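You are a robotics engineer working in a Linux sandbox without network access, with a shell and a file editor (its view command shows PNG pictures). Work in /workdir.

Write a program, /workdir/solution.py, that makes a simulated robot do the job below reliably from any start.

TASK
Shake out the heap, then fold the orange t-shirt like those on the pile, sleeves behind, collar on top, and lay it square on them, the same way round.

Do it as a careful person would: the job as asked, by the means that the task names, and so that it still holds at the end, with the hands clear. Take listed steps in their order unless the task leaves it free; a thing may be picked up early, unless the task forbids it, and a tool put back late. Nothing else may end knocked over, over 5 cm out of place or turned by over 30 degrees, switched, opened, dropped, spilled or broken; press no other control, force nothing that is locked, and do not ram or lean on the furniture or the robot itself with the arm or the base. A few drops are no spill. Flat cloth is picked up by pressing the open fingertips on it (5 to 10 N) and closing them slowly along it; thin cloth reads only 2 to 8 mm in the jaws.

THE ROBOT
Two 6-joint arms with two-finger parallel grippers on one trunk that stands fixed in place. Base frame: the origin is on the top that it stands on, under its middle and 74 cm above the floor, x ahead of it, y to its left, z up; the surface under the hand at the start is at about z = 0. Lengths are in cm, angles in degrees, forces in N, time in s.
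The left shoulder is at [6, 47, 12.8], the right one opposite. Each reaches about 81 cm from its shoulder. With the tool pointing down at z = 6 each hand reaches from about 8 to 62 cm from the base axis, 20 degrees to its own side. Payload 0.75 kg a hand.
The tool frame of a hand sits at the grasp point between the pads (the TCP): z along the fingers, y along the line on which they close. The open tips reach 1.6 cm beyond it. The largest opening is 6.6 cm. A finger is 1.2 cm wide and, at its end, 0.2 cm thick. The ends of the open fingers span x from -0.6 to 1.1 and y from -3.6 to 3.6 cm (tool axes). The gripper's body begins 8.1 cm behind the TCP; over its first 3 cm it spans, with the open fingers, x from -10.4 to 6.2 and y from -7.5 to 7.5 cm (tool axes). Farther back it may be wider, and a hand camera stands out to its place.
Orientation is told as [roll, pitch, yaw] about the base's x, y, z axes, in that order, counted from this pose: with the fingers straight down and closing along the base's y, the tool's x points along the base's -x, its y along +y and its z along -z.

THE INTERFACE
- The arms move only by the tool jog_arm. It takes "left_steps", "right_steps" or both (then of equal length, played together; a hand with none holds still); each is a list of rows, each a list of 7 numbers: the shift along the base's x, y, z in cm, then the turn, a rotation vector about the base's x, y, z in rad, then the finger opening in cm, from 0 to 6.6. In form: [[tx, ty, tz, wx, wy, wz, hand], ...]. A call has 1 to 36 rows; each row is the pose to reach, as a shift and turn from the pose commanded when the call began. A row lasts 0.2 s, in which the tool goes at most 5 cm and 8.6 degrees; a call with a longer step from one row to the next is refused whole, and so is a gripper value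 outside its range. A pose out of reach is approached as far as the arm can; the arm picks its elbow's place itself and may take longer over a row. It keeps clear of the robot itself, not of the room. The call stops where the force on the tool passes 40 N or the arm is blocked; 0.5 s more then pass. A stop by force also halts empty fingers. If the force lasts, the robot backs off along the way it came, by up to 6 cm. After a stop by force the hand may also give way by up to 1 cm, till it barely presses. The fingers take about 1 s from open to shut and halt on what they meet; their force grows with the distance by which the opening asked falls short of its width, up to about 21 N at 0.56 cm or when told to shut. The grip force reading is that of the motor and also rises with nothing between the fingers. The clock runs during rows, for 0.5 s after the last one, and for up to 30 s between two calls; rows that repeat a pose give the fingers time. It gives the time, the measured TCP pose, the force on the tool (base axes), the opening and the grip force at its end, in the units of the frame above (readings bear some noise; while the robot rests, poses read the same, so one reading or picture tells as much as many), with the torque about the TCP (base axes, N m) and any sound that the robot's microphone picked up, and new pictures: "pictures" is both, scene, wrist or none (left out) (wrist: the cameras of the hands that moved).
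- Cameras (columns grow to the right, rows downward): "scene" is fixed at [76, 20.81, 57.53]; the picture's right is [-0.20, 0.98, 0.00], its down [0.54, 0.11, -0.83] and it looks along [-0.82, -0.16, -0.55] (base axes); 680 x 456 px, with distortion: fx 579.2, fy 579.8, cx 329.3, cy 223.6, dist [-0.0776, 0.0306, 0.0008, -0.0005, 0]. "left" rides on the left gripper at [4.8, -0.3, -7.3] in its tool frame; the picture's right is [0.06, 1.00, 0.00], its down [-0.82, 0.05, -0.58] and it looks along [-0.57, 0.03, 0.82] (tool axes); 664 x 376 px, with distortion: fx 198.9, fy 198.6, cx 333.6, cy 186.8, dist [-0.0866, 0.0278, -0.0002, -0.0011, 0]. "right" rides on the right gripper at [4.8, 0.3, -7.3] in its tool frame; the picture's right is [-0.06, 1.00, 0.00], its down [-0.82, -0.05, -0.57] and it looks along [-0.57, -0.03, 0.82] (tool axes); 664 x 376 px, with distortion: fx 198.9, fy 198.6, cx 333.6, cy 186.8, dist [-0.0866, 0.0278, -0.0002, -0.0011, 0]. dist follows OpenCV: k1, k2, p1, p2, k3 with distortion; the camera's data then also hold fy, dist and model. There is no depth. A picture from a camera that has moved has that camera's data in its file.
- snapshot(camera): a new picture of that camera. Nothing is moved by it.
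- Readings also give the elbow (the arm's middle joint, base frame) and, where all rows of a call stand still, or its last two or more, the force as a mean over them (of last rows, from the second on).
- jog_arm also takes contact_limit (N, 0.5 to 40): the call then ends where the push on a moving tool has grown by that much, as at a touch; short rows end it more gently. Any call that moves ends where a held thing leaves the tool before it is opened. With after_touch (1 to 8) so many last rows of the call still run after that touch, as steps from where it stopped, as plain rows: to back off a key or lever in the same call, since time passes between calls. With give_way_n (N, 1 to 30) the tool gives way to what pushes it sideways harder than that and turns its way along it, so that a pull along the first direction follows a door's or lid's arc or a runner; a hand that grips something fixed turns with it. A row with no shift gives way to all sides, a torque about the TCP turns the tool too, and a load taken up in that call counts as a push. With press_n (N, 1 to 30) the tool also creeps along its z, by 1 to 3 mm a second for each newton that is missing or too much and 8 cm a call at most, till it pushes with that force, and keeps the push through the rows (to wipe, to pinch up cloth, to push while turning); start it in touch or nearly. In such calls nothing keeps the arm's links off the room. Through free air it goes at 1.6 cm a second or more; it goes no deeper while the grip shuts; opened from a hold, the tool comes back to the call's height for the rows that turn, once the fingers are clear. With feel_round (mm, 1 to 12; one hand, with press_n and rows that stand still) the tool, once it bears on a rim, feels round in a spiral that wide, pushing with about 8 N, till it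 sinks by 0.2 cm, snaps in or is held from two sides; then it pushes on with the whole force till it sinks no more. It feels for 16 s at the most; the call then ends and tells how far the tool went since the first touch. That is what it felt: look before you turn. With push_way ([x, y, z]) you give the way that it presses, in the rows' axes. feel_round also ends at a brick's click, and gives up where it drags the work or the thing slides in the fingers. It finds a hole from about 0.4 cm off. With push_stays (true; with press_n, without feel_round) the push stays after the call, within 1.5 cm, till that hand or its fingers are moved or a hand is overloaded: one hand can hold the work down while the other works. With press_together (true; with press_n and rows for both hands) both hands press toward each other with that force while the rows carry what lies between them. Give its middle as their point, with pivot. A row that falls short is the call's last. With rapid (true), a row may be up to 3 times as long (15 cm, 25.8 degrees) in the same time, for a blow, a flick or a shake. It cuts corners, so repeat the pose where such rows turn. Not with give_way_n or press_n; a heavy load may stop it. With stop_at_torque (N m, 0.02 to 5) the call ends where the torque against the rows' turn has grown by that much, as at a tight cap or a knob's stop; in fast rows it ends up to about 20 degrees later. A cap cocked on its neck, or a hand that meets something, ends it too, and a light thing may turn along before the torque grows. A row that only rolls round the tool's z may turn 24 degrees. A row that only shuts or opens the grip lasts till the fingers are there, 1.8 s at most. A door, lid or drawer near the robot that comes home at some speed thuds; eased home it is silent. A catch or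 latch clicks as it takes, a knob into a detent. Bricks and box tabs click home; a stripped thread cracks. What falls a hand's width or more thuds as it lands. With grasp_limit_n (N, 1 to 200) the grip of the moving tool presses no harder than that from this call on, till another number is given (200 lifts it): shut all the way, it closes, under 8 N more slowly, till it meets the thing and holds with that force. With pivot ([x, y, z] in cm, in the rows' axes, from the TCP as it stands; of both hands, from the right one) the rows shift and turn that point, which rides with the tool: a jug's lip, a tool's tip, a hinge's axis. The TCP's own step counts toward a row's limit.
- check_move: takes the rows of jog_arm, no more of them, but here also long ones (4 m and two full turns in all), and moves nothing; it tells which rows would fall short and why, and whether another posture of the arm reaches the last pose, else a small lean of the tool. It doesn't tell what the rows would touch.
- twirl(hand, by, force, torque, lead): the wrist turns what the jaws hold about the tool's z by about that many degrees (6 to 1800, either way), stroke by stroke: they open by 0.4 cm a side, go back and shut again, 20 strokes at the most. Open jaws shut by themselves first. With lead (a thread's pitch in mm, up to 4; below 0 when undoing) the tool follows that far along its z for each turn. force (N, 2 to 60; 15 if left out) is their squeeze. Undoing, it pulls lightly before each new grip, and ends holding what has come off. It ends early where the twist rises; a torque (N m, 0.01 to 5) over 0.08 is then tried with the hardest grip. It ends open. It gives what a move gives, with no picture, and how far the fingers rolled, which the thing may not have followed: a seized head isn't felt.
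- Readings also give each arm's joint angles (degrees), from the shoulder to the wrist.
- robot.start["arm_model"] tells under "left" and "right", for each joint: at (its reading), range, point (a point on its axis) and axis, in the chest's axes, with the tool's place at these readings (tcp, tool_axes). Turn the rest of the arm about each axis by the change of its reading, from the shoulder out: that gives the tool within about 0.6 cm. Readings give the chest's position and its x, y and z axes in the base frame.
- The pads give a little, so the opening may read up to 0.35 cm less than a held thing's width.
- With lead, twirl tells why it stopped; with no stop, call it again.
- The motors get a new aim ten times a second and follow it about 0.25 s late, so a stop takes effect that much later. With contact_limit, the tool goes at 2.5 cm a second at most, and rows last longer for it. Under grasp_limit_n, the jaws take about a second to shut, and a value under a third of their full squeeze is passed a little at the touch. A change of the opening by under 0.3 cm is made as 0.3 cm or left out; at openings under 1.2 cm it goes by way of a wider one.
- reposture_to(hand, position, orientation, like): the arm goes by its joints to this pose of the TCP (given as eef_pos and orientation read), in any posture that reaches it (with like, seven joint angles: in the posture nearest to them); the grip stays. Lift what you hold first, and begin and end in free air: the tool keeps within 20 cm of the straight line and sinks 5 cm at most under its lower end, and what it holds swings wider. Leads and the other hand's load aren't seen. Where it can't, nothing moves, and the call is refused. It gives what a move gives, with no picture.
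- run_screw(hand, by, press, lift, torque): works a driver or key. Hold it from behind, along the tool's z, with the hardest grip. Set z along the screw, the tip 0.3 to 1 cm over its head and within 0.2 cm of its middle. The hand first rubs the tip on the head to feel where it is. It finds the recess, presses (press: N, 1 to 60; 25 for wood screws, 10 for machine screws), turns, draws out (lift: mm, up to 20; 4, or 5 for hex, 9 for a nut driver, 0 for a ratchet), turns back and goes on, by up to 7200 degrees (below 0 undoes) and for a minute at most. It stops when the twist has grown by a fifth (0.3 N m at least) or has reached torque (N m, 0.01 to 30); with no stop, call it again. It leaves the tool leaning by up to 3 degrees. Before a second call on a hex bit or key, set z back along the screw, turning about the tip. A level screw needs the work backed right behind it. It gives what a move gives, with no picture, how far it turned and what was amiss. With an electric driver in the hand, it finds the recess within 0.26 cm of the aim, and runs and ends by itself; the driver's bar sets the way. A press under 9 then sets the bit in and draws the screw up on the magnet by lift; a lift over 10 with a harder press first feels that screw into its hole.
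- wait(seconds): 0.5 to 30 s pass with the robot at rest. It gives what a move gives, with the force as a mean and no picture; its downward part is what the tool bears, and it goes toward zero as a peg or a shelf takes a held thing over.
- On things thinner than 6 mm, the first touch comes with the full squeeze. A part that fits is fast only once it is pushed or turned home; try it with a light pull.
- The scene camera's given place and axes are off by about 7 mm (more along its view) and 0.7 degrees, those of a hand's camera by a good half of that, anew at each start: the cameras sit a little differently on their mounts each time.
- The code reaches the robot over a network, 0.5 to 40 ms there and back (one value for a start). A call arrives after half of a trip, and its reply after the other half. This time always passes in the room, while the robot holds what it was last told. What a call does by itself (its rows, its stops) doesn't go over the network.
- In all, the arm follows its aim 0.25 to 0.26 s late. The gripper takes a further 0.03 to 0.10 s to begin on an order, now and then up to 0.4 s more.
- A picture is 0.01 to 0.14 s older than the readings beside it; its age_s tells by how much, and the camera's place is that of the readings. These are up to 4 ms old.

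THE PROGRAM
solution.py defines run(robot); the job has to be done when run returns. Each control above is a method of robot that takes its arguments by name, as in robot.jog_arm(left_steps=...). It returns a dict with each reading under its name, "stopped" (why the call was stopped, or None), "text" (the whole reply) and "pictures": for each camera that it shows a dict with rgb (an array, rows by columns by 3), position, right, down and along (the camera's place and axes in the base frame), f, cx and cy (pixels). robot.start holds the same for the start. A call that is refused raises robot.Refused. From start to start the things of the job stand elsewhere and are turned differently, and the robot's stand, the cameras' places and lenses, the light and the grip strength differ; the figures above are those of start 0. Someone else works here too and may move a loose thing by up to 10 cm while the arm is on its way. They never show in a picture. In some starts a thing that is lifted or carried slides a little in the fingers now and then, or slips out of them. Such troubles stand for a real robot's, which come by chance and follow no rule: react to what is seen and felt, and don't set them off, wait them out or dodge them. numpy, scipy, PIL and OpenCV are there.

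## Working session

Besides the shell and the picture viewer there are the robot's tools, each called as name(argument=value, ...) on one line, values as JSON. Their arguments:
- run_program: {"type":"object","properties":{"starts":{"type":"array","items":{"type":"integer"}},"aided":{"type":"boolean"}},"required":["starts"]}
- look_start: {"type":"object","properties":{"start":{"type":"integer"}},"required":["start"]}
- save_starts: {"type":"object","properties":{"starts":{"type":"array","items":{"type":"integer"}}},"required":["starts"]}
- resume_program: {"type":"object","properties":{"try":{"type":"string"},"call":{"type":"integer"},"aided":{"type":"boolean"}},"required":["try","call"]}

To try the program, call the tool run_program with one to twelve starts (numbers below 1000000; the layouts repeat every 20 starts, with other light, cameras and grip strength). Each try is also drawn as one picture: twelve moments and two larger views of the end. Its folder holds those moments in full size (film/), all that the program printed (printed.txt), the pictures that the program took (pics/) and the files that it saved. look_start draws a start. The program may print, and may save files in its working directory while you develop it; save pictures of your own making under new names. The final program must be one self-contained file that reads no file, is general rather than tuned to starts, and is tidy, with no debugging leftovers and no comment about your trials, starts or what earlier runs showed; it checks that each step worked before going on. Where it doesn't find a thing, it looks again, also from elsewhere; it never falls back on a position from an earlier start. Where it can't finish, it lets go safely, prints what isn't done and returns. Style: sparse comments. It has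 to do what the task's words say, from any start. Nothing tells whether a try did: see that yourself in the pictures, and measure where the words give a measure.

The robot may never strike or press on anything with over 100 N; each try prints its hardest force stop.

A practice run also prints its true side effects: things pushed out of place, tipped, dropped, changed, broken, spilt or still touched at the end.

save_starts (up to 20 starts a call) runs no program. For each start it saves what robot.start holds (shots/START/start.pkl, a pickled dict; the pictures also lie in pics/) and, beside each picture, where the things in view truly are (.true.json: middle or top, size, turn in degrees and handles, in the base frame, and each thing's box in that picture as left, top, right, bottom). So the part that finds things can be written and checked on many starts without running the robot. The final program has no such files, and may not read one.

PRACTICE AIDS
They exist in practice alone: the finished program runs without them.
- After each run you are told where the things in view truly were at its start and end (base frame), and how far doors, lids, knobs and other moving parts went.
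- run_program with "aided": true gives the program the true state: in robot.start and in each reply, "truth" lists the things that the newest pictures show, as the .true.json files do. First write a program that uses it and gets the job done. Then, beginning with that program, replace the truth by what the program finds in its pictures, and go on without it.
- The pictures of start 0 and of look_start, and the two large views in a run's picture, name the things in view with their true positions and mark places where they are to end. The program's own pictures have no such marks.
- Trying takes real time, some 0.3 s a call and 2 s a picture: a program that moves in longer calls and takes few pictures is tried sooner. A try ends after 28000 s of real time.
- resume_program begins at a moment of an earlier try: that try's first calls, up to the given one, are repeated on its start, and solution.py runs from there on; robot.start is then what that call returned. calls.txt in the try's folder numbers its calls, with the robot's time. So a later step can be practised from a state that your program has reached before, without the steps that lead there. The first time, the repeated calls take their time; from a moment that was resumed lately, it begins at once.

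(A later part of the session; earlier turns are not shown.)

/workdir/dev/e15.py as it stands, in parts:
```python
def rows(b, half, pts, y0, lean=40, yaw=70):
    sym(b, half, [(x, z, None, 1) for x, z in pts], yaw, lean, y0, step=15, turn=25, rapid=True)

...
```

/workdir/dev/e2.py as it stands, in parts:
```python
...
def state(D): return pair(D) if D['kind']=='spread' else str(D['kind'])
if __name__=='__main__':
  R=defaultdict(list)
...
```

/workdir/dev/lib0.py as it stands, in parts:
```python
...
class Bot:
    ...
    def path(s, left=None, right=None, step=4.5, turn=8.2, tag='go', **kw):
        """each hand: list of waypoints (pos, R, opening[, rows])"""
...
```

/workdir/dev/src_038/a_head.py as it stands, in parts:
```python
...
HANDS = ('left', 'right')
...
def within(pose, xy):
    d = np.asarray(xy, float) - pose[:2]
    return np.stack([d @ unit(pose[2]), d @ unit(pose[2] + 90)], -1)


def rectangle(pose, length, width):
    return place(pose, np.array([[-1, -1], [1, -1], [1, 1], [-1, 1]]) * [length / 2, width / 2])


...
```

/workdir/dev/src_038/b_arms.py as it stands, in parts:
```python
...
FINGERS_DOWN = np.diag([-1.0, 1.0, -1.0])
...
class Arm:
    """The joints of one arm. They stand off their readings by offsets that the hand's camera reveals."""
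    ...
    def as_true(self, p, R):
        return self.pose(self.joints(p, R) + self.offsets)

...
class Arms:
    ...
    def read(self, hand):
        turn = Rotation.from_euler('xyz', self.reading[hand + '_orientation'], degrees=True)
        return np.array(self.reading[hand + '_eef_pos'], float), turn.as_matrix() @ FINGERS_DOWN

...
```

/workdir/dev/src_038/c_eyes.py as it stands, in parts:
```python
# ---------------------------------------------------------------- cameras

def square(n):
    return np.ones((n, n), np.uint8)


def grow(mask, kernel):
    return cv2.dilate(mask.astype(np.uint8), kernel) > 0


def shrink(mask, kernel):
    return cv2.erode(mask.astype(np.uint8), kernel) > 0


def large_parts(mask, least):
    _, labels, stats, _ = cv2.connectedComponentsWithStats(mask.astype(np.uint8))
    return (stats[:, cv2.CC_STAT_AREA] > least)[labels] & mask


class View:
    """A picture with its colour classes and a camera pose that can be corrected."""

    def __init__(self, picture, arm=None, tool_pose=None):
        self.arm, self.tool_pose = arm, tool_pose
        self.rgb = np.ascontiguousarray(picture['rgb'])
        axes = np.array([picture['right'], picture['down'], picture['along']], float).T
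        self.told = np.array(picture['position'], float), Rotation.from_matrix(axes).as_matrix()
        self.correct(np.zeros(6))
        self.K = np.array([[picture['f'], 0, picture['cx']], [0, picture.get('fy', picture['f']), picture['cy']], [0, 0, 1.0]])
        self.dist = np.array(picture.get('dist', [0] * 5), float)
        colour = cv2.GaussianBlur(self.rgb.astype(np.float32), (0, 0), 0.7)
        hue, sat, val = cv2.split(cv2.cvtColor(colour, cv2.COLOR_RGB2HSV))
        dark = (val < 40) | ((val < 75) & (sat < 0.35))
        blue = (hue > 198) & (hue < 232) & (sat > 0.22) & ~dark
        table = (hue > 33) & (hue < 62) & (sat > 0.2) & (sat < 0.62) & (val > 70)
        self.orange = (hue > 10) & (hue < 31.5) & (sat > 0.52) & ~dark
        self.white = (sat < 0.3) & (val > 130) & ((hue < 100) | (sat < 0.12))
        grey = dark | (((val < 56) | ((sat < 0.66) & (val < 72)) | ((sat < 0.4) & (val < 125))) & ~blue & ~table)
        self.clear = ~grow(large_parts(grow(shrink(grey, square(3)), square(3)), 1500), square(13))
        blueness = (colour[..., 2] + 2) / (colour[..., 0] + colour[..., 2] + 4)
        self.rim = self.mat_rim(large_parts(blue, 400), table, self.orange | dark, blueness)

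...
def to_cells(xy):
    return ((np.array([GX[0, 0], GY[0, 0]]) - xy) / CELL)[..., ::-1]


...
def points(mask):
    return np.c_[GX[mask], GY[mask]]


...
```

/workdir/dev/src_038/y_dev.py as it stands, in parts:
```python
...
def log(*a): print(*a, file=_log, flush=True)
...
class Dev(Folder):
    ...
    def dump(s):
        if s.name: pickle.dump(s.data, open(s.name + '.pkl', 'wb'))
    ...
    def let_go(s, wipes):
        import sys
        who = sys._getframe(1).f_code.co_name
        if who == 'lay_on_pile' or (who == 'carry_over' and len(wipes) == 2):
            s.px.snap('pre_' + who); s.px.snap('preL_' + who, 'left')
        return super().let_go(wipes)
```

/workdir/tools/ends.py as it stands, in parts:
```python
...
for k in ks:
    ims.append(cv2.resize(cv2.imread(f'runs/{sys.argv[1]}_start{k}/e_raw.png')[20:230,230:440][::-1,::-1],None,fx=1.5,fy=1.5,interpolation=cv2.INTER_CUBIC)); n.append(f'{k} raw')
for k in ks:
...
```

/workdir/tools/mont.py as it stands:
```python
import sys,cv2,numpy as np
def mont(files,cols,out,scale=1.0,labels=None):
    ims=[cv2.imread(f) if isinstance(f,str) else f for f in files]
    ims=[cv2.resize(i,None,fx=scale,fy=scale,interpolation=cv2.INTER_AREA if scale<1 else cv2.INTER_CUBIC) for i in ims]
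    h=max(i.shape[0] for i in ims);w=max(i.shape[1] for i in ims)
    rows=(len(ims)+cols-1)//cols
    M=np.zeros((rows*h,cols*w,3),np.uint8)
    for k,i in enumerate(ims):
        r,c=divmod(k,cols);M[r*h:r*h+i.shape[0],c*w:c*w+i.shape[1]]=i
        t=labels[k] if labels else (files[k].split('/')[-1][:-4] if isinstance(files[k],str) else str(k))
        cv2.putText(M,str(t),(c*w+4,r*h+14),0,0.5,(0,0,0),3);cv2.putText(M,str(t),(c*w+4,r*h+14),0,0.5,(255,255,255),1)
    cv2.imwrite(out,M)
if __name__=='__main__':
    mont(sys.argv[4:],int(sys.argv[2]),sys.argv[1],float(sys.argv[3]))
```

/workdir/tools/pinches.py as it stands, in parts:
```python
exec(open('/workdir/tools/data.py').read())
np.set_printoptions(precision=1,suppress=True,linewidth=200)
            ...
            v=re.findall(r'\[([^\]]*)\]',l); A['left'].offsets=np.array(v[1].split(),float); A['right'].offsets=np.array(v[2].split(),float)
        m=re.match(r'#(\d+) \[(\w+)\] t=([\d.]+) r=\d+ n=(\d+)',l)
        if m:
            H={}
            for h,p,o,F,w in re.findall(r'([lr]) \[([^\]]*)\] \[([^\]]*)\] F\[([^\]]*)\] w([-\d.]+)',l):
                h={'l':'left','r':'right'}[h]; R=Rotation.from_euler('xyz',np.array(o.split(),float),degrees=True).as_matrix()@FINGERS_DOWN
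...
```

View /workdir/v/a.png

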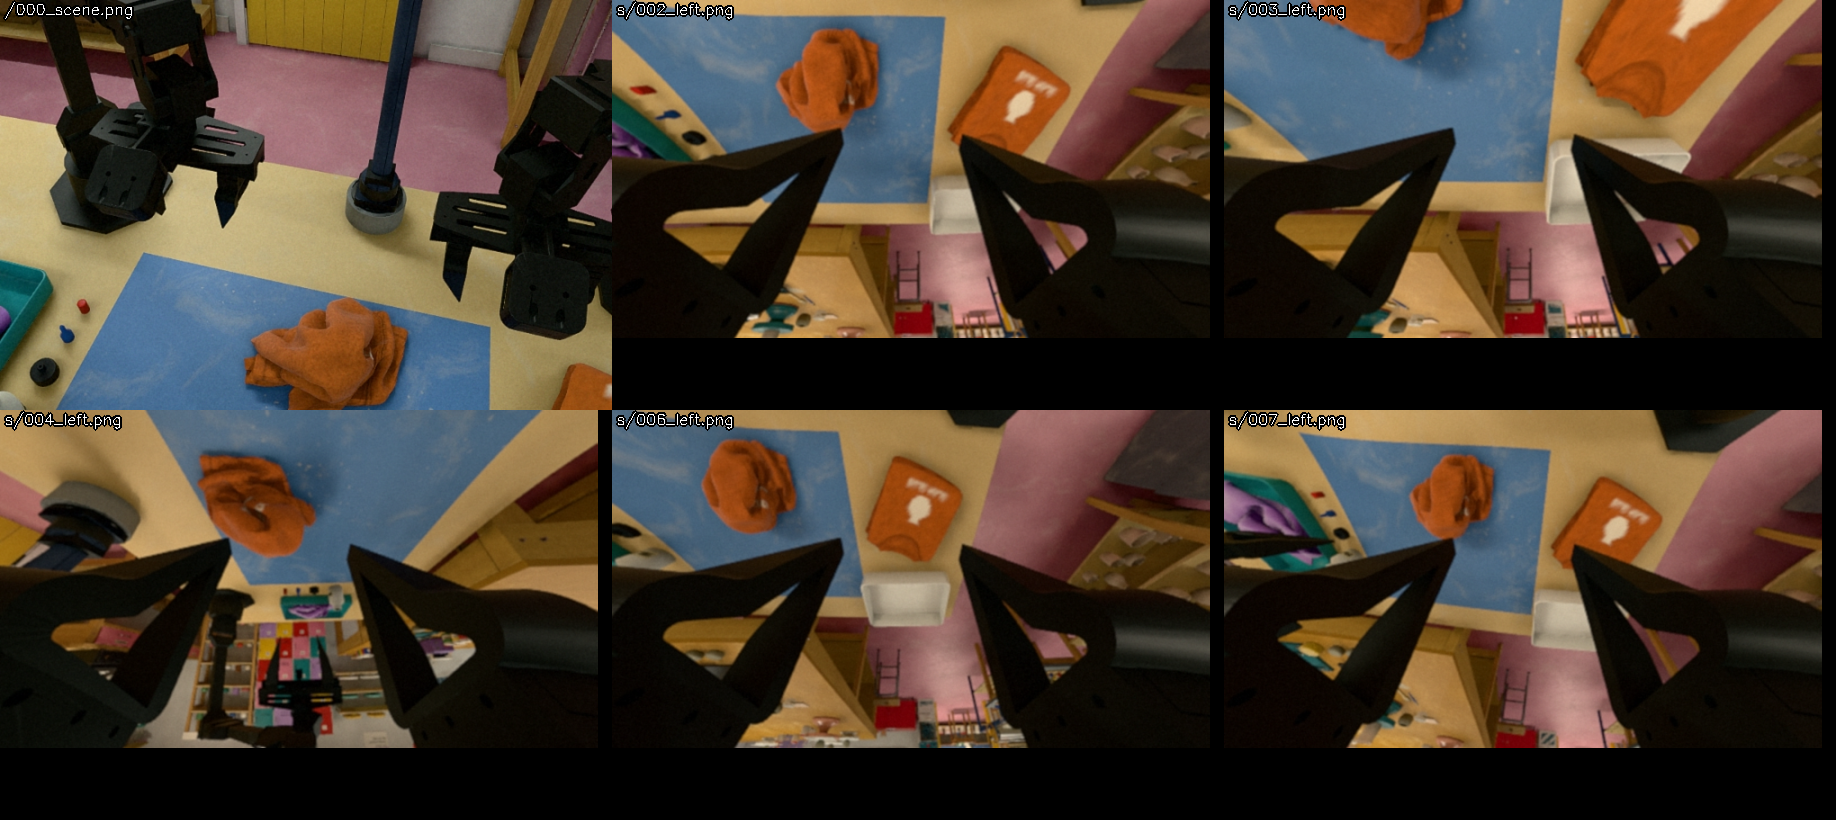

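View /workdir/v/b.png

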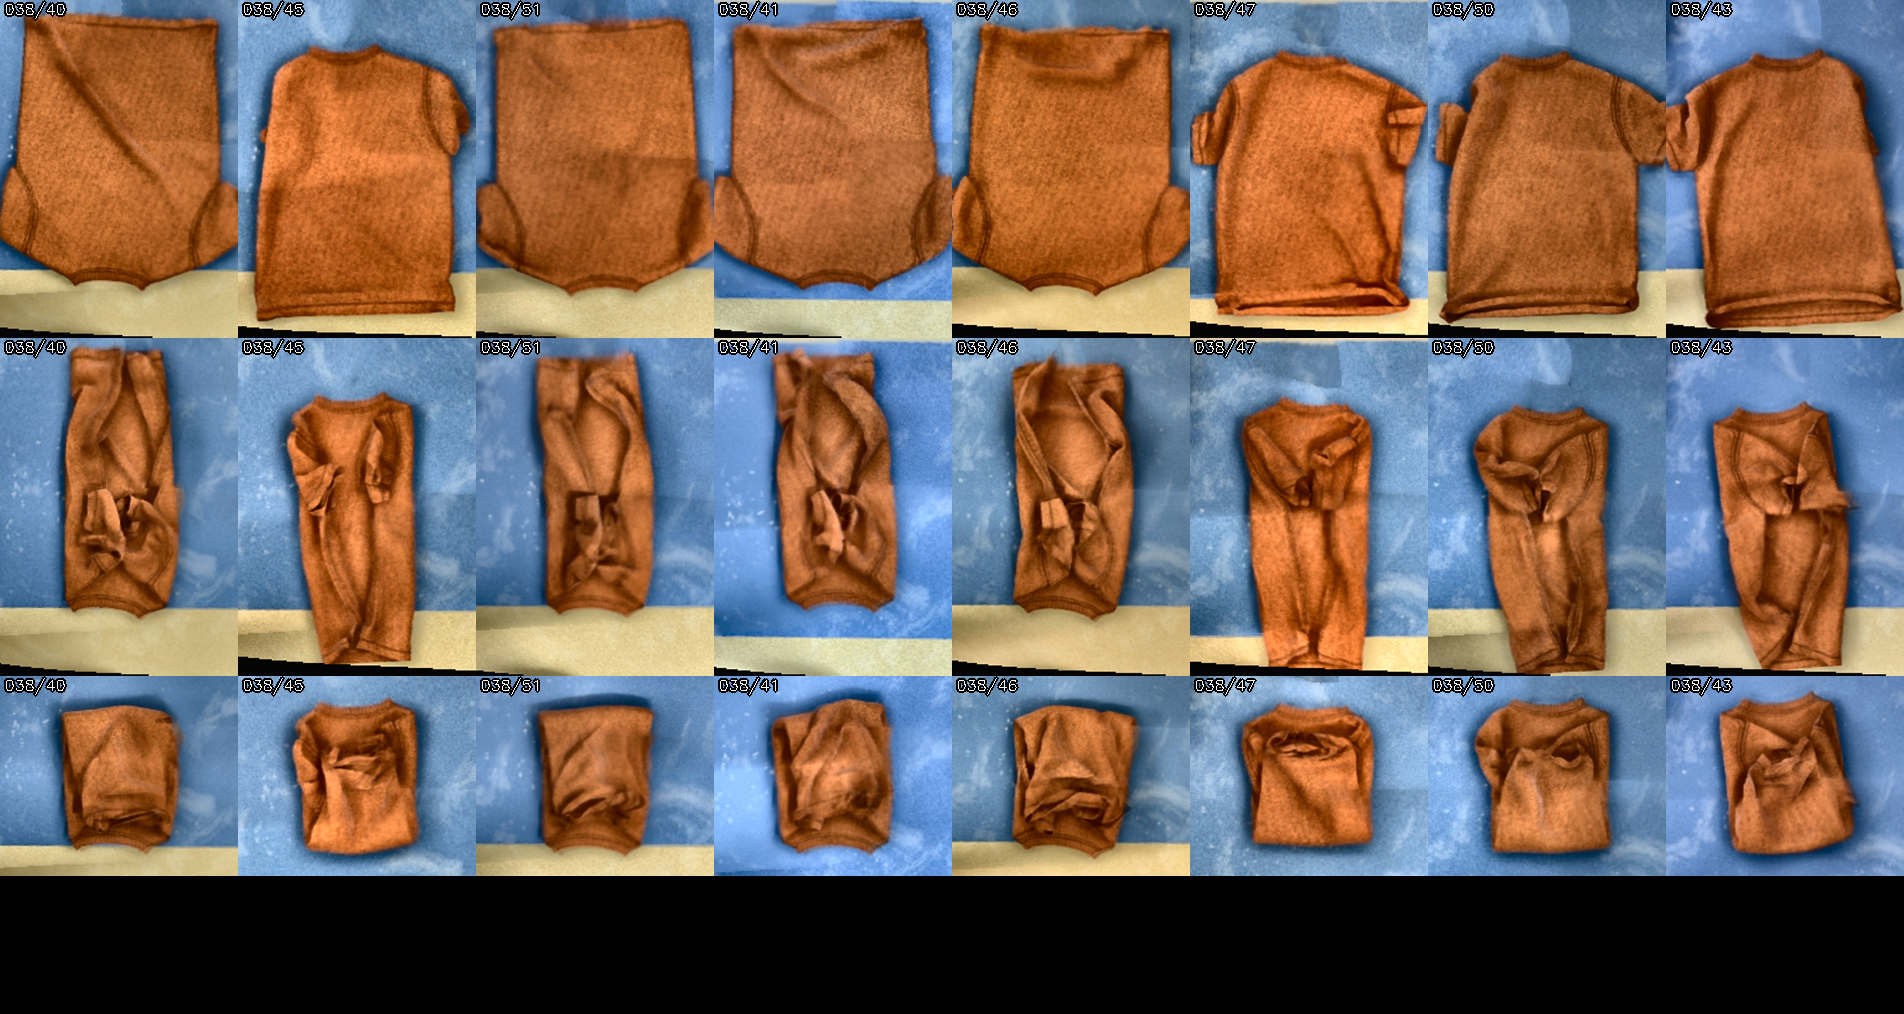

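save_starts(starts=[1000,1001,1002,1003,1004,1005,1006,1007,1008,1009,1010,1011,1012,1013,1014,1015,1016,1017,1018,1019])

```text
shots/1000: start.pkl, pics/000_scene.true.json, pics/000_right.true.json, pics/000_left.true.json
shots/1001: start.pkl, pics/000_scene.true.json, pics/000_right.true.json, pics/000_left.true.json
shots/1002: start.pkl, pics/000_scene.true.json, pics/000_right.true.json, pics/000_left.true.json
shots/1003: start.pkl, pics/000_scene.true.json, pics/000_right.true.json, pics/000_left.true.json
shots/1004: start.pkl, pics/000_scene.true.json, pics/000_right.true.json, pics/000_left.true.json
shots/1005: start.pkl, pics/000_scene.true.json, pics/000_right.true.json, pics/000_left.true.json
shots/1006: start.pkl, pics/000_scene.true.json, pics/000_right.true.json, pics/000_left.true.json
shots/1007: start.pkl, pics/000_scene.true.json, pics/000_right.true.json, pics/000_left.true.json
shots/1008: start.pkl, pics/000_scene.true.json, pics/000_right.true.json, pics/000_left.true.json
shots/1009: start.pkl, pics/000_scene.true.json, pics/000_right.true.json, pics/000_left.true.json
shots/1010: start.pkl, pics/000_scene.true.json, pics/000_right.true.json, pics/000_left.true.json
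shots/1011: start.pkl, pics/000_scene.true.json, pics/000_right.true.json, pics/000_left.true.json
shots/1012: start.pkl, pics/000_scene.true.json, pics/000_right.true.json, pics/000_left.true.json
shots/1013: start.pkl, pics/000_scene.true.json, pics/000_right.true.json, pics/000_left.true.json
shots/1014: start.pkl, pics/000_scene.true.json, pics/000_right.true.json, pics/000_left.true.json
shots/1015: start.pkl, pics/000_scene.true.json, pics/000_right.true.json, pics/000_left.true.json
shots/1016: start.pkl, pics/000_scene.true.json, pics/000_right.true.json, pics/000_left.true.json
shots/1017: start.pkl, pics/000_scene.true.json, pics/000_right.true.json, pics/000_left.true.json
shots/1018: start.pkl, pics/000_scene.true.json, pics/000_right.true.json, pics/000_left.true.json
shots/1019: start.pkl, pics/000_scene.true.json, pics/000_right.true.json, pics/000_left.true.json
```

```bash
cd /workdir && cat tools/data.py; ls shots | wc -l; cat tools/col.py | head -40
```

```text
import sys,glob,pickle,os,re
sys.path[:0]=['/workdir/tools']
from mont import mont
for f in 'a_head b_arms c_eyes d_shape'.split(): exec(open(f'/workdir/src/{f}.py').read())
def surveys(pat):
    out=[]
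    for d in sorted(sum([glob.glob('/workdir/runs/%s_*'%p) for p in pat.split()],[]),key=lambda s:(s.split('_start')[0],int(s.split('start')[1]))):
        held=None; prev=None; kind=None
        for l in open(d+'/log.txt'):
            m=re.match(r'#\d+ \[(\w+)\]',l)
            if m and m.group(1) in('spread','shake_out','put_down','stroke','carry_over'):
                P=[np.array(x.split(),float) for x in re.findall(r'[lr] \[([^\]]*)\] \[',l)]
                held=np.array(P)[:,:2]; kind=m.group(1)
            if l.startswith('SURVEY'):
                n=l.split()[1]; D=pickle.load(open(f'{d}/{n}.pkl','rb'))
                if D['score'] and D['truth']:
                    D.update(name=d.split('/')[-1].replace('_start','.')[1:]+' '+n[1:],file=f'{d}/{n}.png',held=held,kind=kind,prev=prev)
                    D['K']=np.array(D['truth']['own_corners']+[D['truth']['neck']])[:,:2]
                    if prev is not None: prev['next']=D
                    out.append(D); prev=D
                held=None; kind=None
    return out
def label(D,p,r=6.5):
    d=norm(D['K']-p); d[4]-=2.5; i=d.argmin()
    return int(i) if d[i]<r else -1
def pair(D):
    a,b=[label(D,p) for p in D['held']]
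    s=''.join(sorted('HHSSN?'[i] for i in (a,b)))
    if s=='HS': s='HSside' if a+b==3 else 'HSdiag'
    return s
def inside(D):
    o=outline(D['mask']); return np.array([norm(o-k).min() for k in D['K']])
def tile(D,extra=None,flip=False):
    im=cv2.imread(D['file']); c=lambda p: tuple(int(v) for v in np.round(to_cells(np.array(p[:2],float))))
    if extra: extra(im,c)
    for i,p in enumerate(D['K']): cv2.putText(im,'HHSSN'[i],tuple(np.array(c(p))+[-5,5]),0,.55,(0,0,0),2)
    y0=c([0,D['lane']])[0]; return im[35:320,y0-145:y0+145]
def pics(run,k):
    """call number -> picture file stem"""
    d=f'/workdir/runs/{run}_start{k}'; L=open(d+'/log.txt').read().split('\n')
    calls=[int(re.match(r'#(\d+)',l).group(1)) for l,nx in zip(L,L[1:]) if l.startswith('#') and ('[look]' in l or nx.startswith('WATCH'))]
    stems=sorted({f[:f.rindex('_')] for f in glob.glob(d+'/pics/*_left.png')},key=lambda s:int(s.split('/')[-1]))[1:]
    return dict(zip(calls,stems))
40
import sys,glob,pickle,json
sys.path[:0]=['dev','tools']
from vis import *
np.set_printoptions(precision=2,suppress=True,linewidth=200)
out={}
for i in range(20):
    d=pickle.load(open(f'shots/{i}/start.pkl','rb'))
    for c in ('scene','left','right'):
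        rgb=cv2.GaussianBlur(d['pictures'][c]['rgb'],(0,0),.8)
        hsv=cv2.cvtColor(rgb,cv2.COLOR_RGB2HSV_FULL).astype(float);hsv[...,0]*=360/256
        v=View(d['pictures'][c])
        for n,m in (('blue',v.blue&(hsv[...,0]>198)),('teal',v.blue&(hsv[...,0]<198)),('orange',v.orange),('top',v.top&(hsv[...,1]<150))):
            m=cv2.erode(m.astype(np.uint8),np.ones((5,5)))>0
            if m.sum()>300: out.setdefault(n,[]).append(np.percentile(hsv[m],[2,50,98],axis=0).T.ravel())
for n,a in out.items():
    a=np.array(a);print(n,'H S V x (2,50,98)\n min',a.min(0),'\n med',np.median(a,0),'\n max',a.max(0))
```

save_starts(starts=[1020,1021,1022,1023,1024,1025,1026,1027,1028,1029,1030,1031,1032,1033,1034,1035,1036,1037,1038,1039])

```text
shots/1020: start.pkl, pics/000_scene.true.json, pics/000_right.true.json, pics/000_left.true.json
shots/1021: start.pkl, pics/000_scene.true.json, pics/000_right.true.json, pics/000_left.true.json
shots/1022: start.pkl, pics/000_scene.true.json, pics/000_right.true.json, pics/000_left.true.json
shots/1023: start.pkl, pics/000_scene.true.json, pics/000_right.true.json, pics/000_left.true.json
shots/1024: start.pkl, pics/000_scene.true.json, pics/000_right.true.json, pics/000_left.true.json
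shots/1025: start.pkl, pics/000_scene.true.json, pics/000_right.true.json, pics/000_left.true.json
shots/1026: start.pkl, pics/000_scene.true.json, pics/000_right.true.json, pics/000_left.true.json
shots/1027: start.pkl, pics/000_scene.true.json, pics/000_right.true.json, pics/000_left.true.json
shots/1028: start.pkl, pics/000_scene.true.json, pics/000_right.true.json, pics/000_left.true.json
shots/1029: start.pkl, pics/000_scene.true.json, pics/000_right.true.json, pics/000_left.true.json
shots/1030: start.pkl, pics/000_scene.true.json, pics/000_right.true.json, pics/000_left.true.json
shots/1031: start.pkl, pics/000_scene.true.json, pics/000_right.true.json, pics/000_left.true.json
shots/1032: start.pkl, pics/000_scene.true.json, pics/000_right.true.json, pics/000_left.true.json
shots/1033: start.pkl, pics/000_scene.true.json, pics/000_right.true.json, pics/000_left.true.json
shots/1034: start.pkl, pics/000_scene.true.json, pics/000_right.true.json, pics/000_left.true.json
shots/1035: start.pkl, pics/000_scene.true.json, pics/000_right.true.json, pics/000_left.true.json
shots/1036: start.pkl, pics/000_scene.true.json, pics/000_right.true.json, pics/000_left.true.json
shots/1037: start.pkl, pics/000_scene.true.json, pics/000_right.true.json, pics/000_left.true.json
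shots/1038: start.pkl, pics/000_scene.true.json, pics/000_right.true.json, pics/000_left.true.json
shots/1039: start.pkl, pics/000_scene.true.json, pics/000_right.true.json, pics/000_left.true.json
```

save_starts(starts=[1040,1041,1042,1043,1044,1045,1046,1047,1048,1049,1050,1051,1052,1053,1054,1055,1056,1057,1058,1059])

```text
shots/1040: start.pkl, pics/000_scene.true.json, pics/000_right.true.json, pics/000_left.true.json
shots/1041: start.pkl, pics/000_scene.true.json, pics/000_right.true.json, pics/000_left.true.json
shots/1042: start.pkl, pics/000_scene.true.json, pics/000_right.true.json, pics/000_left.true.json
shots/1043: start.pkl, pics/000_scene.true.json, pics/000_right.true.json, pics/000_left.true.json
shots/1044: start.pkl, pics/000_scene.true.json, pics/000_right.true.json, pics/000_left.true.json
shots/1045: start.pkl, pics/000_scene.true.json, pics/000_right.true.json, pics/000_left.true.json
shots/1046: start.pkl, pics/000_scene.true.json, pics/000_right.true.json, pics/000_left.true.json
shots/1047: start.pkl, pics/000_scene.true.json, pics/000_right.true.json, pics/000_left.true.json
shots/1048: start.pkl, pics/000_scene.true.json, pics/000_right.true.json, pics/000_left.true.json
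shots/1049: start.pkl, pics/000_scene.true.json, pics/000_right.true.json, pics/000_left.true.json
shots/1050: start.pkl, pics/000_scene.true.json, pics/000_right.true.json, pics/000_left.true.json
shots/1051: start.pkl, pics/000_scene.true.json, pics/000_right.true.json, pics/000_left.true.json
shots/1052: start.pkl, pics/000_scene.true.json, pics/000_right.true.json, pics/000_left.true.json
shots/1053: start.pkl, pics/000_scene.true.json, pics/000_right.true.json, pics/000_left.true.json
shots/1054: start.pkl, pics/000_scene.true.json, pics/000_right.true.json, pics/000_left.true.json
shots/1055: start.pkl, pics/000_scene.true.json, pics/000_right.true.json, pics/000_left.true.json
shots/1056: start.pkl, pics/000_scene.true.json, pics/000_right.true.json, pics/000_left.true.json
shots/1057: start.pkl, pics/000_scene.true.json, pics/000_right.true.json, pics/000_left.true.json
shots/1058: start.pkl, pics/000_scene.true.json, pics/000_right.true.json, pics/000_left.true.json
shots/1059: start.pkl, pics/000_scene.true.json, pics/000_right.true.json, pics/000_left.true.json
```

```bash
cd /workdir && cat > tools/col2.py <<'E'
exec(open('/workdir/tools/data.py').read())
import json
np.set_printoptions(precision=2,suppress=True,linewidth=200)
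def load(stem):
    j=json.load(open(stem+'.json')); j['rgb']=cv2.imread(stem+'.png')[...,::-1]; return j
def allpics(runs=True):
    P=[]
    for d in sorted(glob.glob('/workdir/shots/*')):
        s=pickle.load(open(d+'/start.pkl','rb'))
        for c in ('scene','left','right'): P.append((d.split('/')[-1]+c[0],s['pictures'][c]))
    if runs:
      for d in sorted(glob.glob('/workdir/runs/03[678]_*')):
        for f in ('002_left','002_right','006_left','001_scene'):
            if os.path.exists(f'{d}/pics/{f}.png'): P.append((d.split('/')[-1].replace('_start','.')+f[2]+f[4],load(f'{d}/pics/{f}')))
    return P
def med(rgb,m):
    m=shrink(m,square(3)); return np.median(rgb[m],0) if m.sum()>25 else np.full(3,np.nan)
if __name__=='__main__':
  R=[]
  for n,p in allpics():
    c=cv2.GaussianBlur(p['rgb'].astype(np.float32),(0,0),.7); h,s,v=cv2.split(cv2.cvtColor(c,cv2.COLOR_RGB2HSV))
    mat=large_parts((h>185)&(h<240)&(s>.15)&(v>55),1500)
    table=grow(mat,square(25))&(h>28)&(h<70)&(s>.15)&(s<.68)&(v>70)
    orange=large_parts((h>5)&(h<30)&(s>.65)&(v>60),800)
    mark=shrink(grow(orange,square(31)),square(33))&(s<.45)&(v>120)&((h<100)|(s<.12))
    R.append((n,med(c,mat),med(c,table),med(c,orange),med(c,mark)))
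  pickle.dump(R,open('/tmp/col.pkl','wb'))
  hsv=lambda a: cv2.cvtColor(np.array(a,np.float32)[None],cv2.COLOR_RGB2HSV)[0]
  A=np.array([r[1:] for r in R]); print(len(A),np.isnan(A[...,0]).sum(0))
  for name,ref in (('raw',None),('by mat',0),('by table',1),('by both',2)):
    G=np.ones((len(A),3)) if ref is None else np.nanmedian(A[:,ref],0)/A[:,ref] if ref<2 else np.nanmedian(A[:,0]+A[:,1],0)/(A[:,0]+A[:,1])
    print(name)
    for i,k in enumerate(('mat','table','orange','print')):
        x=A[:,i]*G; x=x[~np.isnan(x).any(1)]; q=np.percentile(hsv(x),[0,2,50,98,100],axis=0); print('  %-7s'%k,*q.T, np.median(x,0) if ref is None else '')
E
python3 tools/col2.py
```

```text
384 [  0   0  16 108]
raw
  mat     [206.67 207.34 210.95 213.79 214.32] [0.37 0.39 0.49 0.58 0.64] [115.98 129.59 163.67 223.45 240.51] [ 82.9  122.22 163.67]
  table   [34.98 37.28 43.33 52.62 65.75] [0.22 0.27 0.38 0.47 0.51] [137.73 144.34 180.72 236.84 253.93] [180.72 162.01 110.8 ]
  orange  [21.75 22.85 25.3  27.68 28.32] [0.73 0.75 0.83 0.89 0.93] [102.71 119.98 158.39 222.06 242.25] [158.39  82.3   26.26]
  print   [21.96 26.83 39.47 69.92 95.05] [0.03 0.08 0.18 0.32 0.43] [129.71 164.88 219.88 254.64 254.98] [219.82 206.02 178.32]
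by mat
  mat     [210.8 210.8 210.8 210.8 210.8] [0.49 0.49 0.49 0.49 0.49] [163.67 163.67 163.67 163.67 163.67] 
  table   [34.25 37.32 43.55 53.6  59.57] [0.23 0.27 0.39 0.45 0.48] [146.3  155.21 180.5  206.75 219.86] 
  orange  [21.6  22.76 25.47 28.22 29.16] [0.71 0.75 0.83 0.89 0.92] [ 96.74 123.48 159.69 183.4  195.47] 
  print   [ 25.43  27.38  39.94  99.3  128.11] [0.07 0.08 0.18 0.32 0.39] [137.01 155.13 217.25 262.53 273.18] 
by table
  mat     [203.8  207.43 210.36 212.83 213.61] [0.37 0.4  0.49 0.55 0.57] [132.57 147.57 162.85 187.89 205.82] 
  table   [43.94 43.94 43.94 43.94 43.94] [0.39 0.39 0.39 0.39 0.39] [180.72 180.72 180.72 180.72 180.72] 
  orange  [22.27 23.64 25.55 27.14 28.39] [0.74 0.77 0.83 0.88 0.92] [105.93 128.04 159.12 186.56 194.64] 
  print   [26.54 29.82 42.5  65.39 85.3 ] [0.07 0.1  0.17 0.34 0.44] [144.77 158.99 217.97 251.13 265.09] 
by both
  mat     [209.06 209.59 210.63 211.64 212.05] [0.42 0.44 0.49 0.53 0.55] [149.2  156.44 163.   172.3  178.05] 
  table   [41.1  41.79 43.66 45.55 46.68] [0.31 0.34 0.39 0.42 0.45] [168.22 171.79 180.6  188.11 191.38] 
  orange  [22.6  23.49 25.42 26.97 28.61] [0.73 0.76 0.83 0.89 0.92] [102.83 127.7  159.52 181.18 192.81] 
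  print   [25.81 28.87 41.33 63.77 94.09] [0.08 0.11 0.18 0.32 0.44] [147.35 157.3  218.15 250.52 259.87] 
```

```bash
cd /workdir && cat > /tmp/c3.py <<'E'
exec(open('/workdir/tools/col2.py').read().split("if __name__")[0])
R=[]
for d in sorted(glob.glob('/workdir/runs/03[4678]_*')):
    f=[x for x in ('006_left','005_left','004_left') if os.path.exists(f'{d}/pics/{x}.png')]
    p=load(f'{d}/pics/{f[0]}')
    c=cv2.GaussianBlur(p['rgb'].astype(np.float32),(0,0),.7); h,s,v=cv2.split(cv2.cvtColor(c,cv2.COLOR_RGB2HSV))
    mat=large_parts((h>185)&(h<240)&(s>.15)&(v>55),1500)
    table=grow(mat,square(25))&(h>28)&(h<75)&(s>.12)&(s<.68)&(v>70)
    orange=large_parts((h>5)&(h<30)&(s>.65)&(v>60),800)
    mark=shrink(grow(orange,square(31)),square(33))&(s<.55)&(v>120)&((h<100)|(s<.12))
    core=shrink(large_parts(mark,100),square(5))
    if core.sum()<20: continue
    T=med(c,table); M=med(c,mat); 
    cn=c*(np.array([181,162,111])/T).astype(np.float32); hn,sn,vn=cv2.split(cv2.cvtColor(cn,cv2.COLOR_RGB2HSV))
    tb=shrink(table,square(5))
    R.append((d.split('/')[-1],np.median(s[core]),np.median(s[tb]),np.median(sn[core]),*np.percentile(sn[tb],[1,99]),np.median(vn[core]),*np.percentile(vn[tb],[1,99]),*np.percentile(hn[tb],[1,99]),np.percentile(hn[shrink(orange,square(3))],99),np.percentile(sn[shrink(orange,square(3))],1),T[0]))
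R.sort(key=lambda r:r[1])
print('name print_s table_s | n: print_s table_s1,99 print_v table_v1,99 table_h1,99 orange_h99 orange_s1 T')
for r in R[:5]+R[-7:]: print(r[0],np.array(r[1:]))
A=np.array([r[1:] for r in R]); print(len(A)); print(A.min(0)); print(A.max(0))
E
python3 /tmp/c3.py
```

```text
name print_s table_s | n: print_s table_s1,99 print_v table_v1,99 table_h1,99 orange_h99 orange_s1 T
034_start11 [  0.08   0.29   0.21   0.34   0.44 200.71 127.77 196.06  42.05  45.73  25.52   0.72 190.71]
037_start11 [  0.08   0.29   0.21   0.34   0.44 203.21 134.77 195.83  41.88  45.01  25.45   0.71 186.73]
036_start7 [  0.09   0.27   0.24   0.32   0.45 208.53 143.66 200.62  39.86  45.31  26.28   0.74 190.16]
036_start1 [  0.09   0.33   0.17   0.34   0.45 195.66 127.77 195.87  40.73  53.05  25.86   0.71 235.59]
037_start18 [  0.1    0.33   0.17   0.34   0.46 220.62 133.15 202.69  42.26  45.12  25.82   0.71 161.89]
037_start10 [  0.2    0.45   0.11   0.13   0.47 219.61  93.99 196.72  42.56  59.45  27.66   0.69 189.94]
038_start49 [  0.2    0.41   0.18   0.15   0.48 247.77  93.89 207.06  39.41  54.89  26.57   0.67 169.49]
034_start17 [  0.21   0.44   0.15   0.34   0.47 201.19  82.2  191.24  41.44  45.44  27.75   0.71 217.3 ]
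037_start17 [  0.21   0.45   0.13   0.14   0.46 204.63  83.06 189.62  41.35  58.48  27.82   0.7  213.12]
036_start9 [  0.22   0.46   0.12   0.09   0.52 229.25 116.35 190.85  41.11  74.68  27.61   0.64 200.43]
038_start47 [  0.24   0.43   0.19   0.14   0.45 210.47 106.01 199.93  40.97  59.07  27.19   0.67 181.85]
038_start42 [  0.3    0.53   0.12   0.03   0.51 221.32  84.24 192.93  40.47 116.94  28.08   0.7  165.72]
48
[  0.08   0.27   0.1    0.03   0.43 195.66  82.2  189.62  39.41  44.8   24.94   0.64 143.53]
[  0.3    0.53   0.24   0.35   0.52 259.72 143.66 226.2   42.8  116.94  29.49   0.74 235.59]
```

```bash
cd /workdir && python3 - <<'E'
s=open('src/c_eyes.py').read()
a=s.index("        colour = cv2.GaussianBlur(self.rgb"); b=s.index("        self.clear =")
s=s[:a]+'''        colour = balanced(cv2.GaussianBlur(self.rgb.astype(np.float32), (0, 0), 0.7))
        hue, sat, val = cv2.split(cv2.cvtColor(colour, cv2.COLOR_RGB2HSV))
        dark = (val < 40) | ((val < 75) & (sat < 0.35))
        blue = (hue > 196) & (hue < 232) & (sat > 0.22) & ~dark
        table = (hue > 34) & (hue < 62) & (sat > 0.22) & (sat < 0.62) & (val > 70)
        self.orange = (hue > 10) & (hue < 32) & (sat > 0.54) & ~dark
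        self.white = (sat < 0.3) & (val > 130) & ((hue < 100) | (sat < 0.12))
        grey = dark | (((val < 56) | ((sat < 0.66) & (val < 72)) | ((sat < 0.4) & (val < 125))) & ~blue & ~table)
'''+s[b:]
s=s.replace('''class View:
''','''def balanced(colour):
    """The picture scaled so that the table round the mat has the same colour for every camera and light."""
    hue, sat, val = cv2.split(cv2.cvtColor(colour, cv2.COLOR_RGB2HSV))
    mat = large_parts((hue > 190) & (hue < 240) & (sat > 0.15) & (val > 55), 1500)
    table = grow(mat, square(25)) & shrink((hue > 28) & (hue < 80) & (sat > 0.12) & (sat < 0.68) & (val > 70), square(3))
    return colour * np.float32(TABLE_COLOUR / np.median(colour[table], 0)) if table.sum() > 200 else colour


class View:
''')
s=s.replace('''# ---------------------------------------------------------------- cameras

''','''# ---------------------------------------------------------------- cameras

TABLE_COLOUR = np.array([181, 162, 111])


''')
open('src/c_eyes.py','w').write(s)
E
cat > /tmp/c4.py <<'E'
exec(open('/workdir/tools/col2.py').read().split("if __name__")[0])
P=allpics(); out=[]
old={}; exec(''.join(open(f'/workdir/dev/src_038/{f}.py').read() for f in 'a_head b_arms c_eyes'.split()),old)
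for n,p in P:
    v=View(p); o=old['View'](p)
    out.append((n,len(v.rim),len(o.rim),large_parts(v.orange,800).sum()/max(1,large_parts(o.orange,800).sum()),v.clear.mean()/o.clear.mean(),v,o))
print('few rim',[(r[:3]) for r in out if r[1]<200])
print('orange ratio',np.percentile([r[3] for r in out if r[3]>0],[0,2,50,98,100]),'clear',np.percentile([r[4] for r in out],[0,2,50,98,100]))
def pic(v):
    im=v.rgb[...,::-1].copy(); im[~v.clear]=(im[~v.clear]*.4+[60,0,60]); im[v.orange]=(0,0,255); im[v.white]=(0,255,0); return im
hand=[r for r in out if r[0][-1]!='s']
sel=[r for r in out if r[0]=='038.426l']+sorted(hand,key=lambda r:r[4])[:2]+sorted(hand,key=lambda r:-r[4])[:1]+sorted(hand,key=lambda r:-r[3])[:1]+sorted([r for r in hand if r[3]>0],key=lambda r:r[3])[:1]
mont([pic(r[k]) for r in sel for k in (6,5)],4,'v/a.png',.7,[r[0]+t for r in sel for t in (' old',' new')])
E
python3 /tmp/c4.py
```

```text
few rim [('1007r', 113, 124), ('1027r', 132, 134), ('1045l', 173, 197), ('1047r', 124, 126), ('7r', 162, 195), ('036.92l', 174, 209), ('036.96l', 124, 127), ('038.496l', 122, 121)]
orange ratio [0.57 0.84 1.   1.06 1.15] clear [0.86 0.9  1.   1.12 1.21]
```

View /workdir/v/a.png

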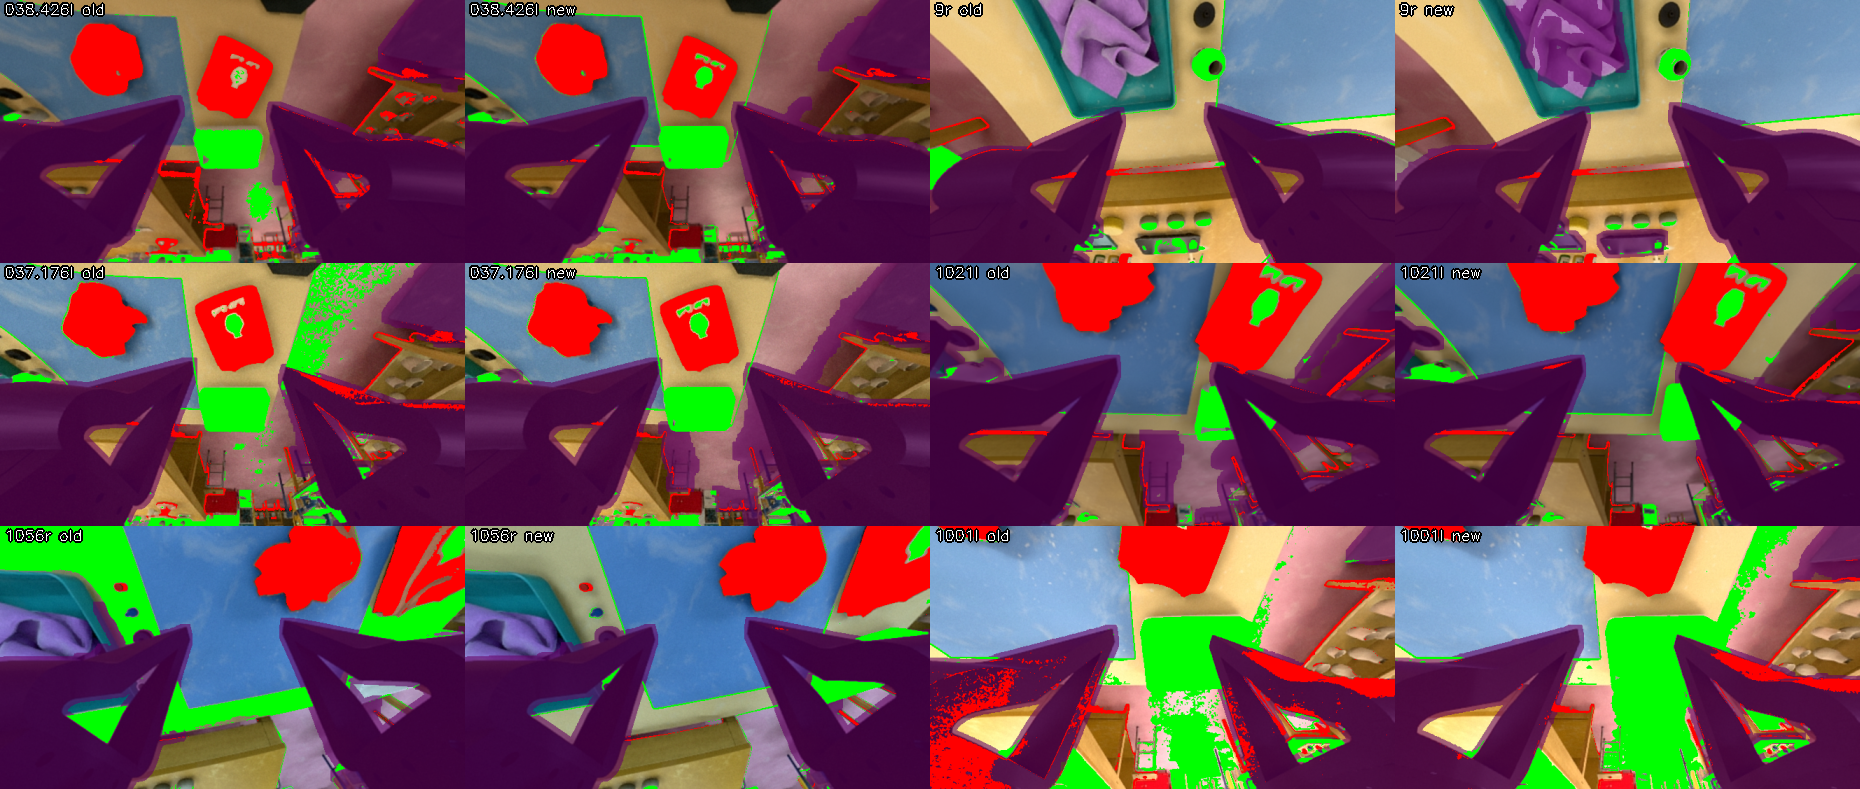

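```bash
cd /workdir && cat > tools/layinfo.py <<'E'
# usage: layinfo.py RUN starts : hands (true, pile frame) through the lay; picture of ready packet + laid shirt
exec(open('/workdir/tools/data.py').read())
np.set_printoptions(precision=1,suppress=True,linewidth=200)
ims=[];ims2=[];n=[]
for k in sys.argv[2].split(','):
    d=f'runs/{sys.argv[1]}_start{k}'; A={h:Arm(h) for h in HANDS}; rows=[]
    for l in open(d+'/log.txt'):
        if l.startswith('PLACES'):
            v=re.findall(r'\[([^\]]*)\]',l); A['left'].offsets=np.array(v[1].split(),float); A['right'].offsets=np.array(v[2].split(),float)
        if l.startswith('SURVEY'): last=l.split()[1]
        if l.startswith('PILE') and 'true (' in l:
            c,y=eval(l.split('true ')[1]); P=np.r_[c[:2],y]; M=np.array(re.findall(r'\[([^\]]*)\]',l)[0].split(),float)
        m=re.match(r'#(\d+) \[(\w+)\]',l)
        if m:
            call=int(m.group(1)); H={}
            for h,p,o,F,w in re.findall(r'([lr]) \[([^\]]*)\] \[([^\]]*)\] F\[([^\]]*)\] w([-\d.]+)',l):
                h={'l':'left','r':'right'}[h]; R=Rotation.from_euler('xyz',np.array(o.split(),float),degrees=True).as_matrix()@FINGERS_DOWN
                p,Q=A[h].as_true(np.array(p.split(),float),R); H[h]=(p+1.0*Q[:,2],float(w))
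            if m.group(2)=='pinch' and ' n=9 ' in l: pin=H
            if m.group(2)=='lay_on_pile': rows.append(H)
        if l.startswith('LAID'): T=eval(l[l.index("{'name"):]) if "{'name" in l else None; break
    f=lambda H: ' '.join(str(np.r_[within(P,H[h][0][:2]),H[h][0][2]]) for h in HANDS)
    print(k,'pile err',within(P,M[:2]),round(M[2]-P[2]),'w',rows[-1]['left'][1],rows[-1]['right'][1],'|',f(rows[3]),'|',f(rows[5]),'|',f(rows[-1]))
    D=pickle.load(open(f'{d}/{last}.pkl','rb')); im=cv2.imread(f'{d}/{last}.png'); c=lambda p: tuple(int(v) for v in np.round(to_cells(np.array(p[:2],float))))
    def enh(im): g=cv2.cvtColor(im,cv2.COLOR_BGR2LAB); g[...,0]=cv2.createCLAHE(2,(6,6)).apply(g[...,0]); return cv2.cvtColor(g,cv2.COLOR_LAB2BGR)
    im=enh(im)
    for mk in D['marks'][-2:]: cv2.line(im,c(mk[1]-2*mk[2]),c(mk[1]+2*mk[2]),(255,255,255),1)
    for h in HANDS: cv2.circle(im,c(pin[h][0]),2,(0,255,0),-1)
    x,y=c(points(D['mask']).mean(0)); ims.append(im[y-80:y+80,x-75:x+75]); n.append(k)
    im=enh(cv2.imread(f'{d}/q{call:03d}.png')); cv2.polylines(im,[np.array([c(p) for p in rectangle(P,22.9,18.9)])],True,(0,255,0))
    for h in HANDS: cv2.circle(im,c(rows[-1][h][0]),2,(255,255,255),-1)
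    if T:
        for p in T['corners']+[T['neck']]: cv2.circle(im,c(p),2,(0,0,0),-1)
    x,y=c(P); ims2.append(im[y-80:y+80,x-75:x+75])
mont(ims+ims2,len(ims),'v/b.png',float(os.environ.get('S',1.25)),n*2)
E
python3 tools/layinfo.py 038 40,41,44,46,48,51,43,45,47,50
```

```text
40 pile err [-0.5  0.3] 0 w 0.78 0.67 | [14.2  6.6 25.1] [14.1 -6.7 26.5] | [ 4.1  6.5 16.8] [ 4.4 -6.9 14.8] | [-9.1  6.7  6.1] [-9.3 -7.   6.7]
41 pile err [-0.5  0.8] 1 w 0.47 0.82 | [14.3  6.5 25.7] [14.4 -5.4 27.6] | [ 4.   6.3 17. ] [ 4.4 -5.7 16.3] | [-9.8  6.2  7. ] [-9.4 -6.1  7.4]
44 pile err [-0.6 -0.2] 1 w 0.78 0.99 | [14.   6.3 24.9] [14.  -7.4 25.1] | [ 4.6  6.1 17.1] [ 4.5 -7.3 16.9] | [-9.4  5.9  7.3] [-9.  -7.9  7. ]
46 pile err [-0.2  0.3] 0 w 0.23 0.76 | [14.6  6.9 24.5] [14.3 -7.6 25.8] | [ 4.6  6.9 16.5] [ 4.6 -7.6 15.6] | [-9.2  7.3  6.7] [-8.9 -7.6  6.9]
48 pile err [ 0.3 -0.1] -1 w 0.7 0.62 | [15.1  6.2 24.1] [14.8 -7.3 26. ] | [ 5.4  6.3 16.8] [ 5.5 -7.3 15.1] | [-8.1  6.6  7. ] [-8.3 -7.5  7.2]
51 pile err [-0.4  0.5] 0 w 0.4 0.69 | [14.2  6.7 25.9] [14.3 -6.9 25.4] | [ 4.6  6.8 16.3] [ 4.5 -7.  16.3] | [-8.9  7.1  5.9] [-8.8 -6.8  6. ]
43 pile err [-0.6  0.3] 1 w 0.67 0.69 | [14.2  6.1 26.9] [13.8 -6.  28. ] | [ 2.8  6.  16.9] [ 3.7 -6.2 15.3] | [-10.6   6.2   6.8] [-10.4  -6.9   7.2]
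45 pile err [-0.9  0.5] 0 w 0.99 0.87 | [13.9  6.5 26. ] [13.9 -6.4 27.1] | [ 3.4  6.6 16.8] [ 3.4 -6.6 16.2] | [-9.8  6.8  5.9] [-10.1  -6.7   6.6]
47 pile err [-0.3  0.2] 1 w 0.67 0.84 | [14.2  6.6 25. ] [14.7 -6.2 24.6] | [ 4.9  6.3 16.4] [ 5.8 -6.7 15. ] | [-8.7  6.2  6.9] [-8.3 -7.1  7.2]
50 pile err [-0.9  0.3] 1 w 0.8 0.55 | [14.   7.1 26.2] [13.8 -6.9 27.7] | [ 3.2  7.2 16.7] [ 3.6 -7.2 14.9] | [-10.7   7.    6.7] [-10.4  -7.6   7.3]
```

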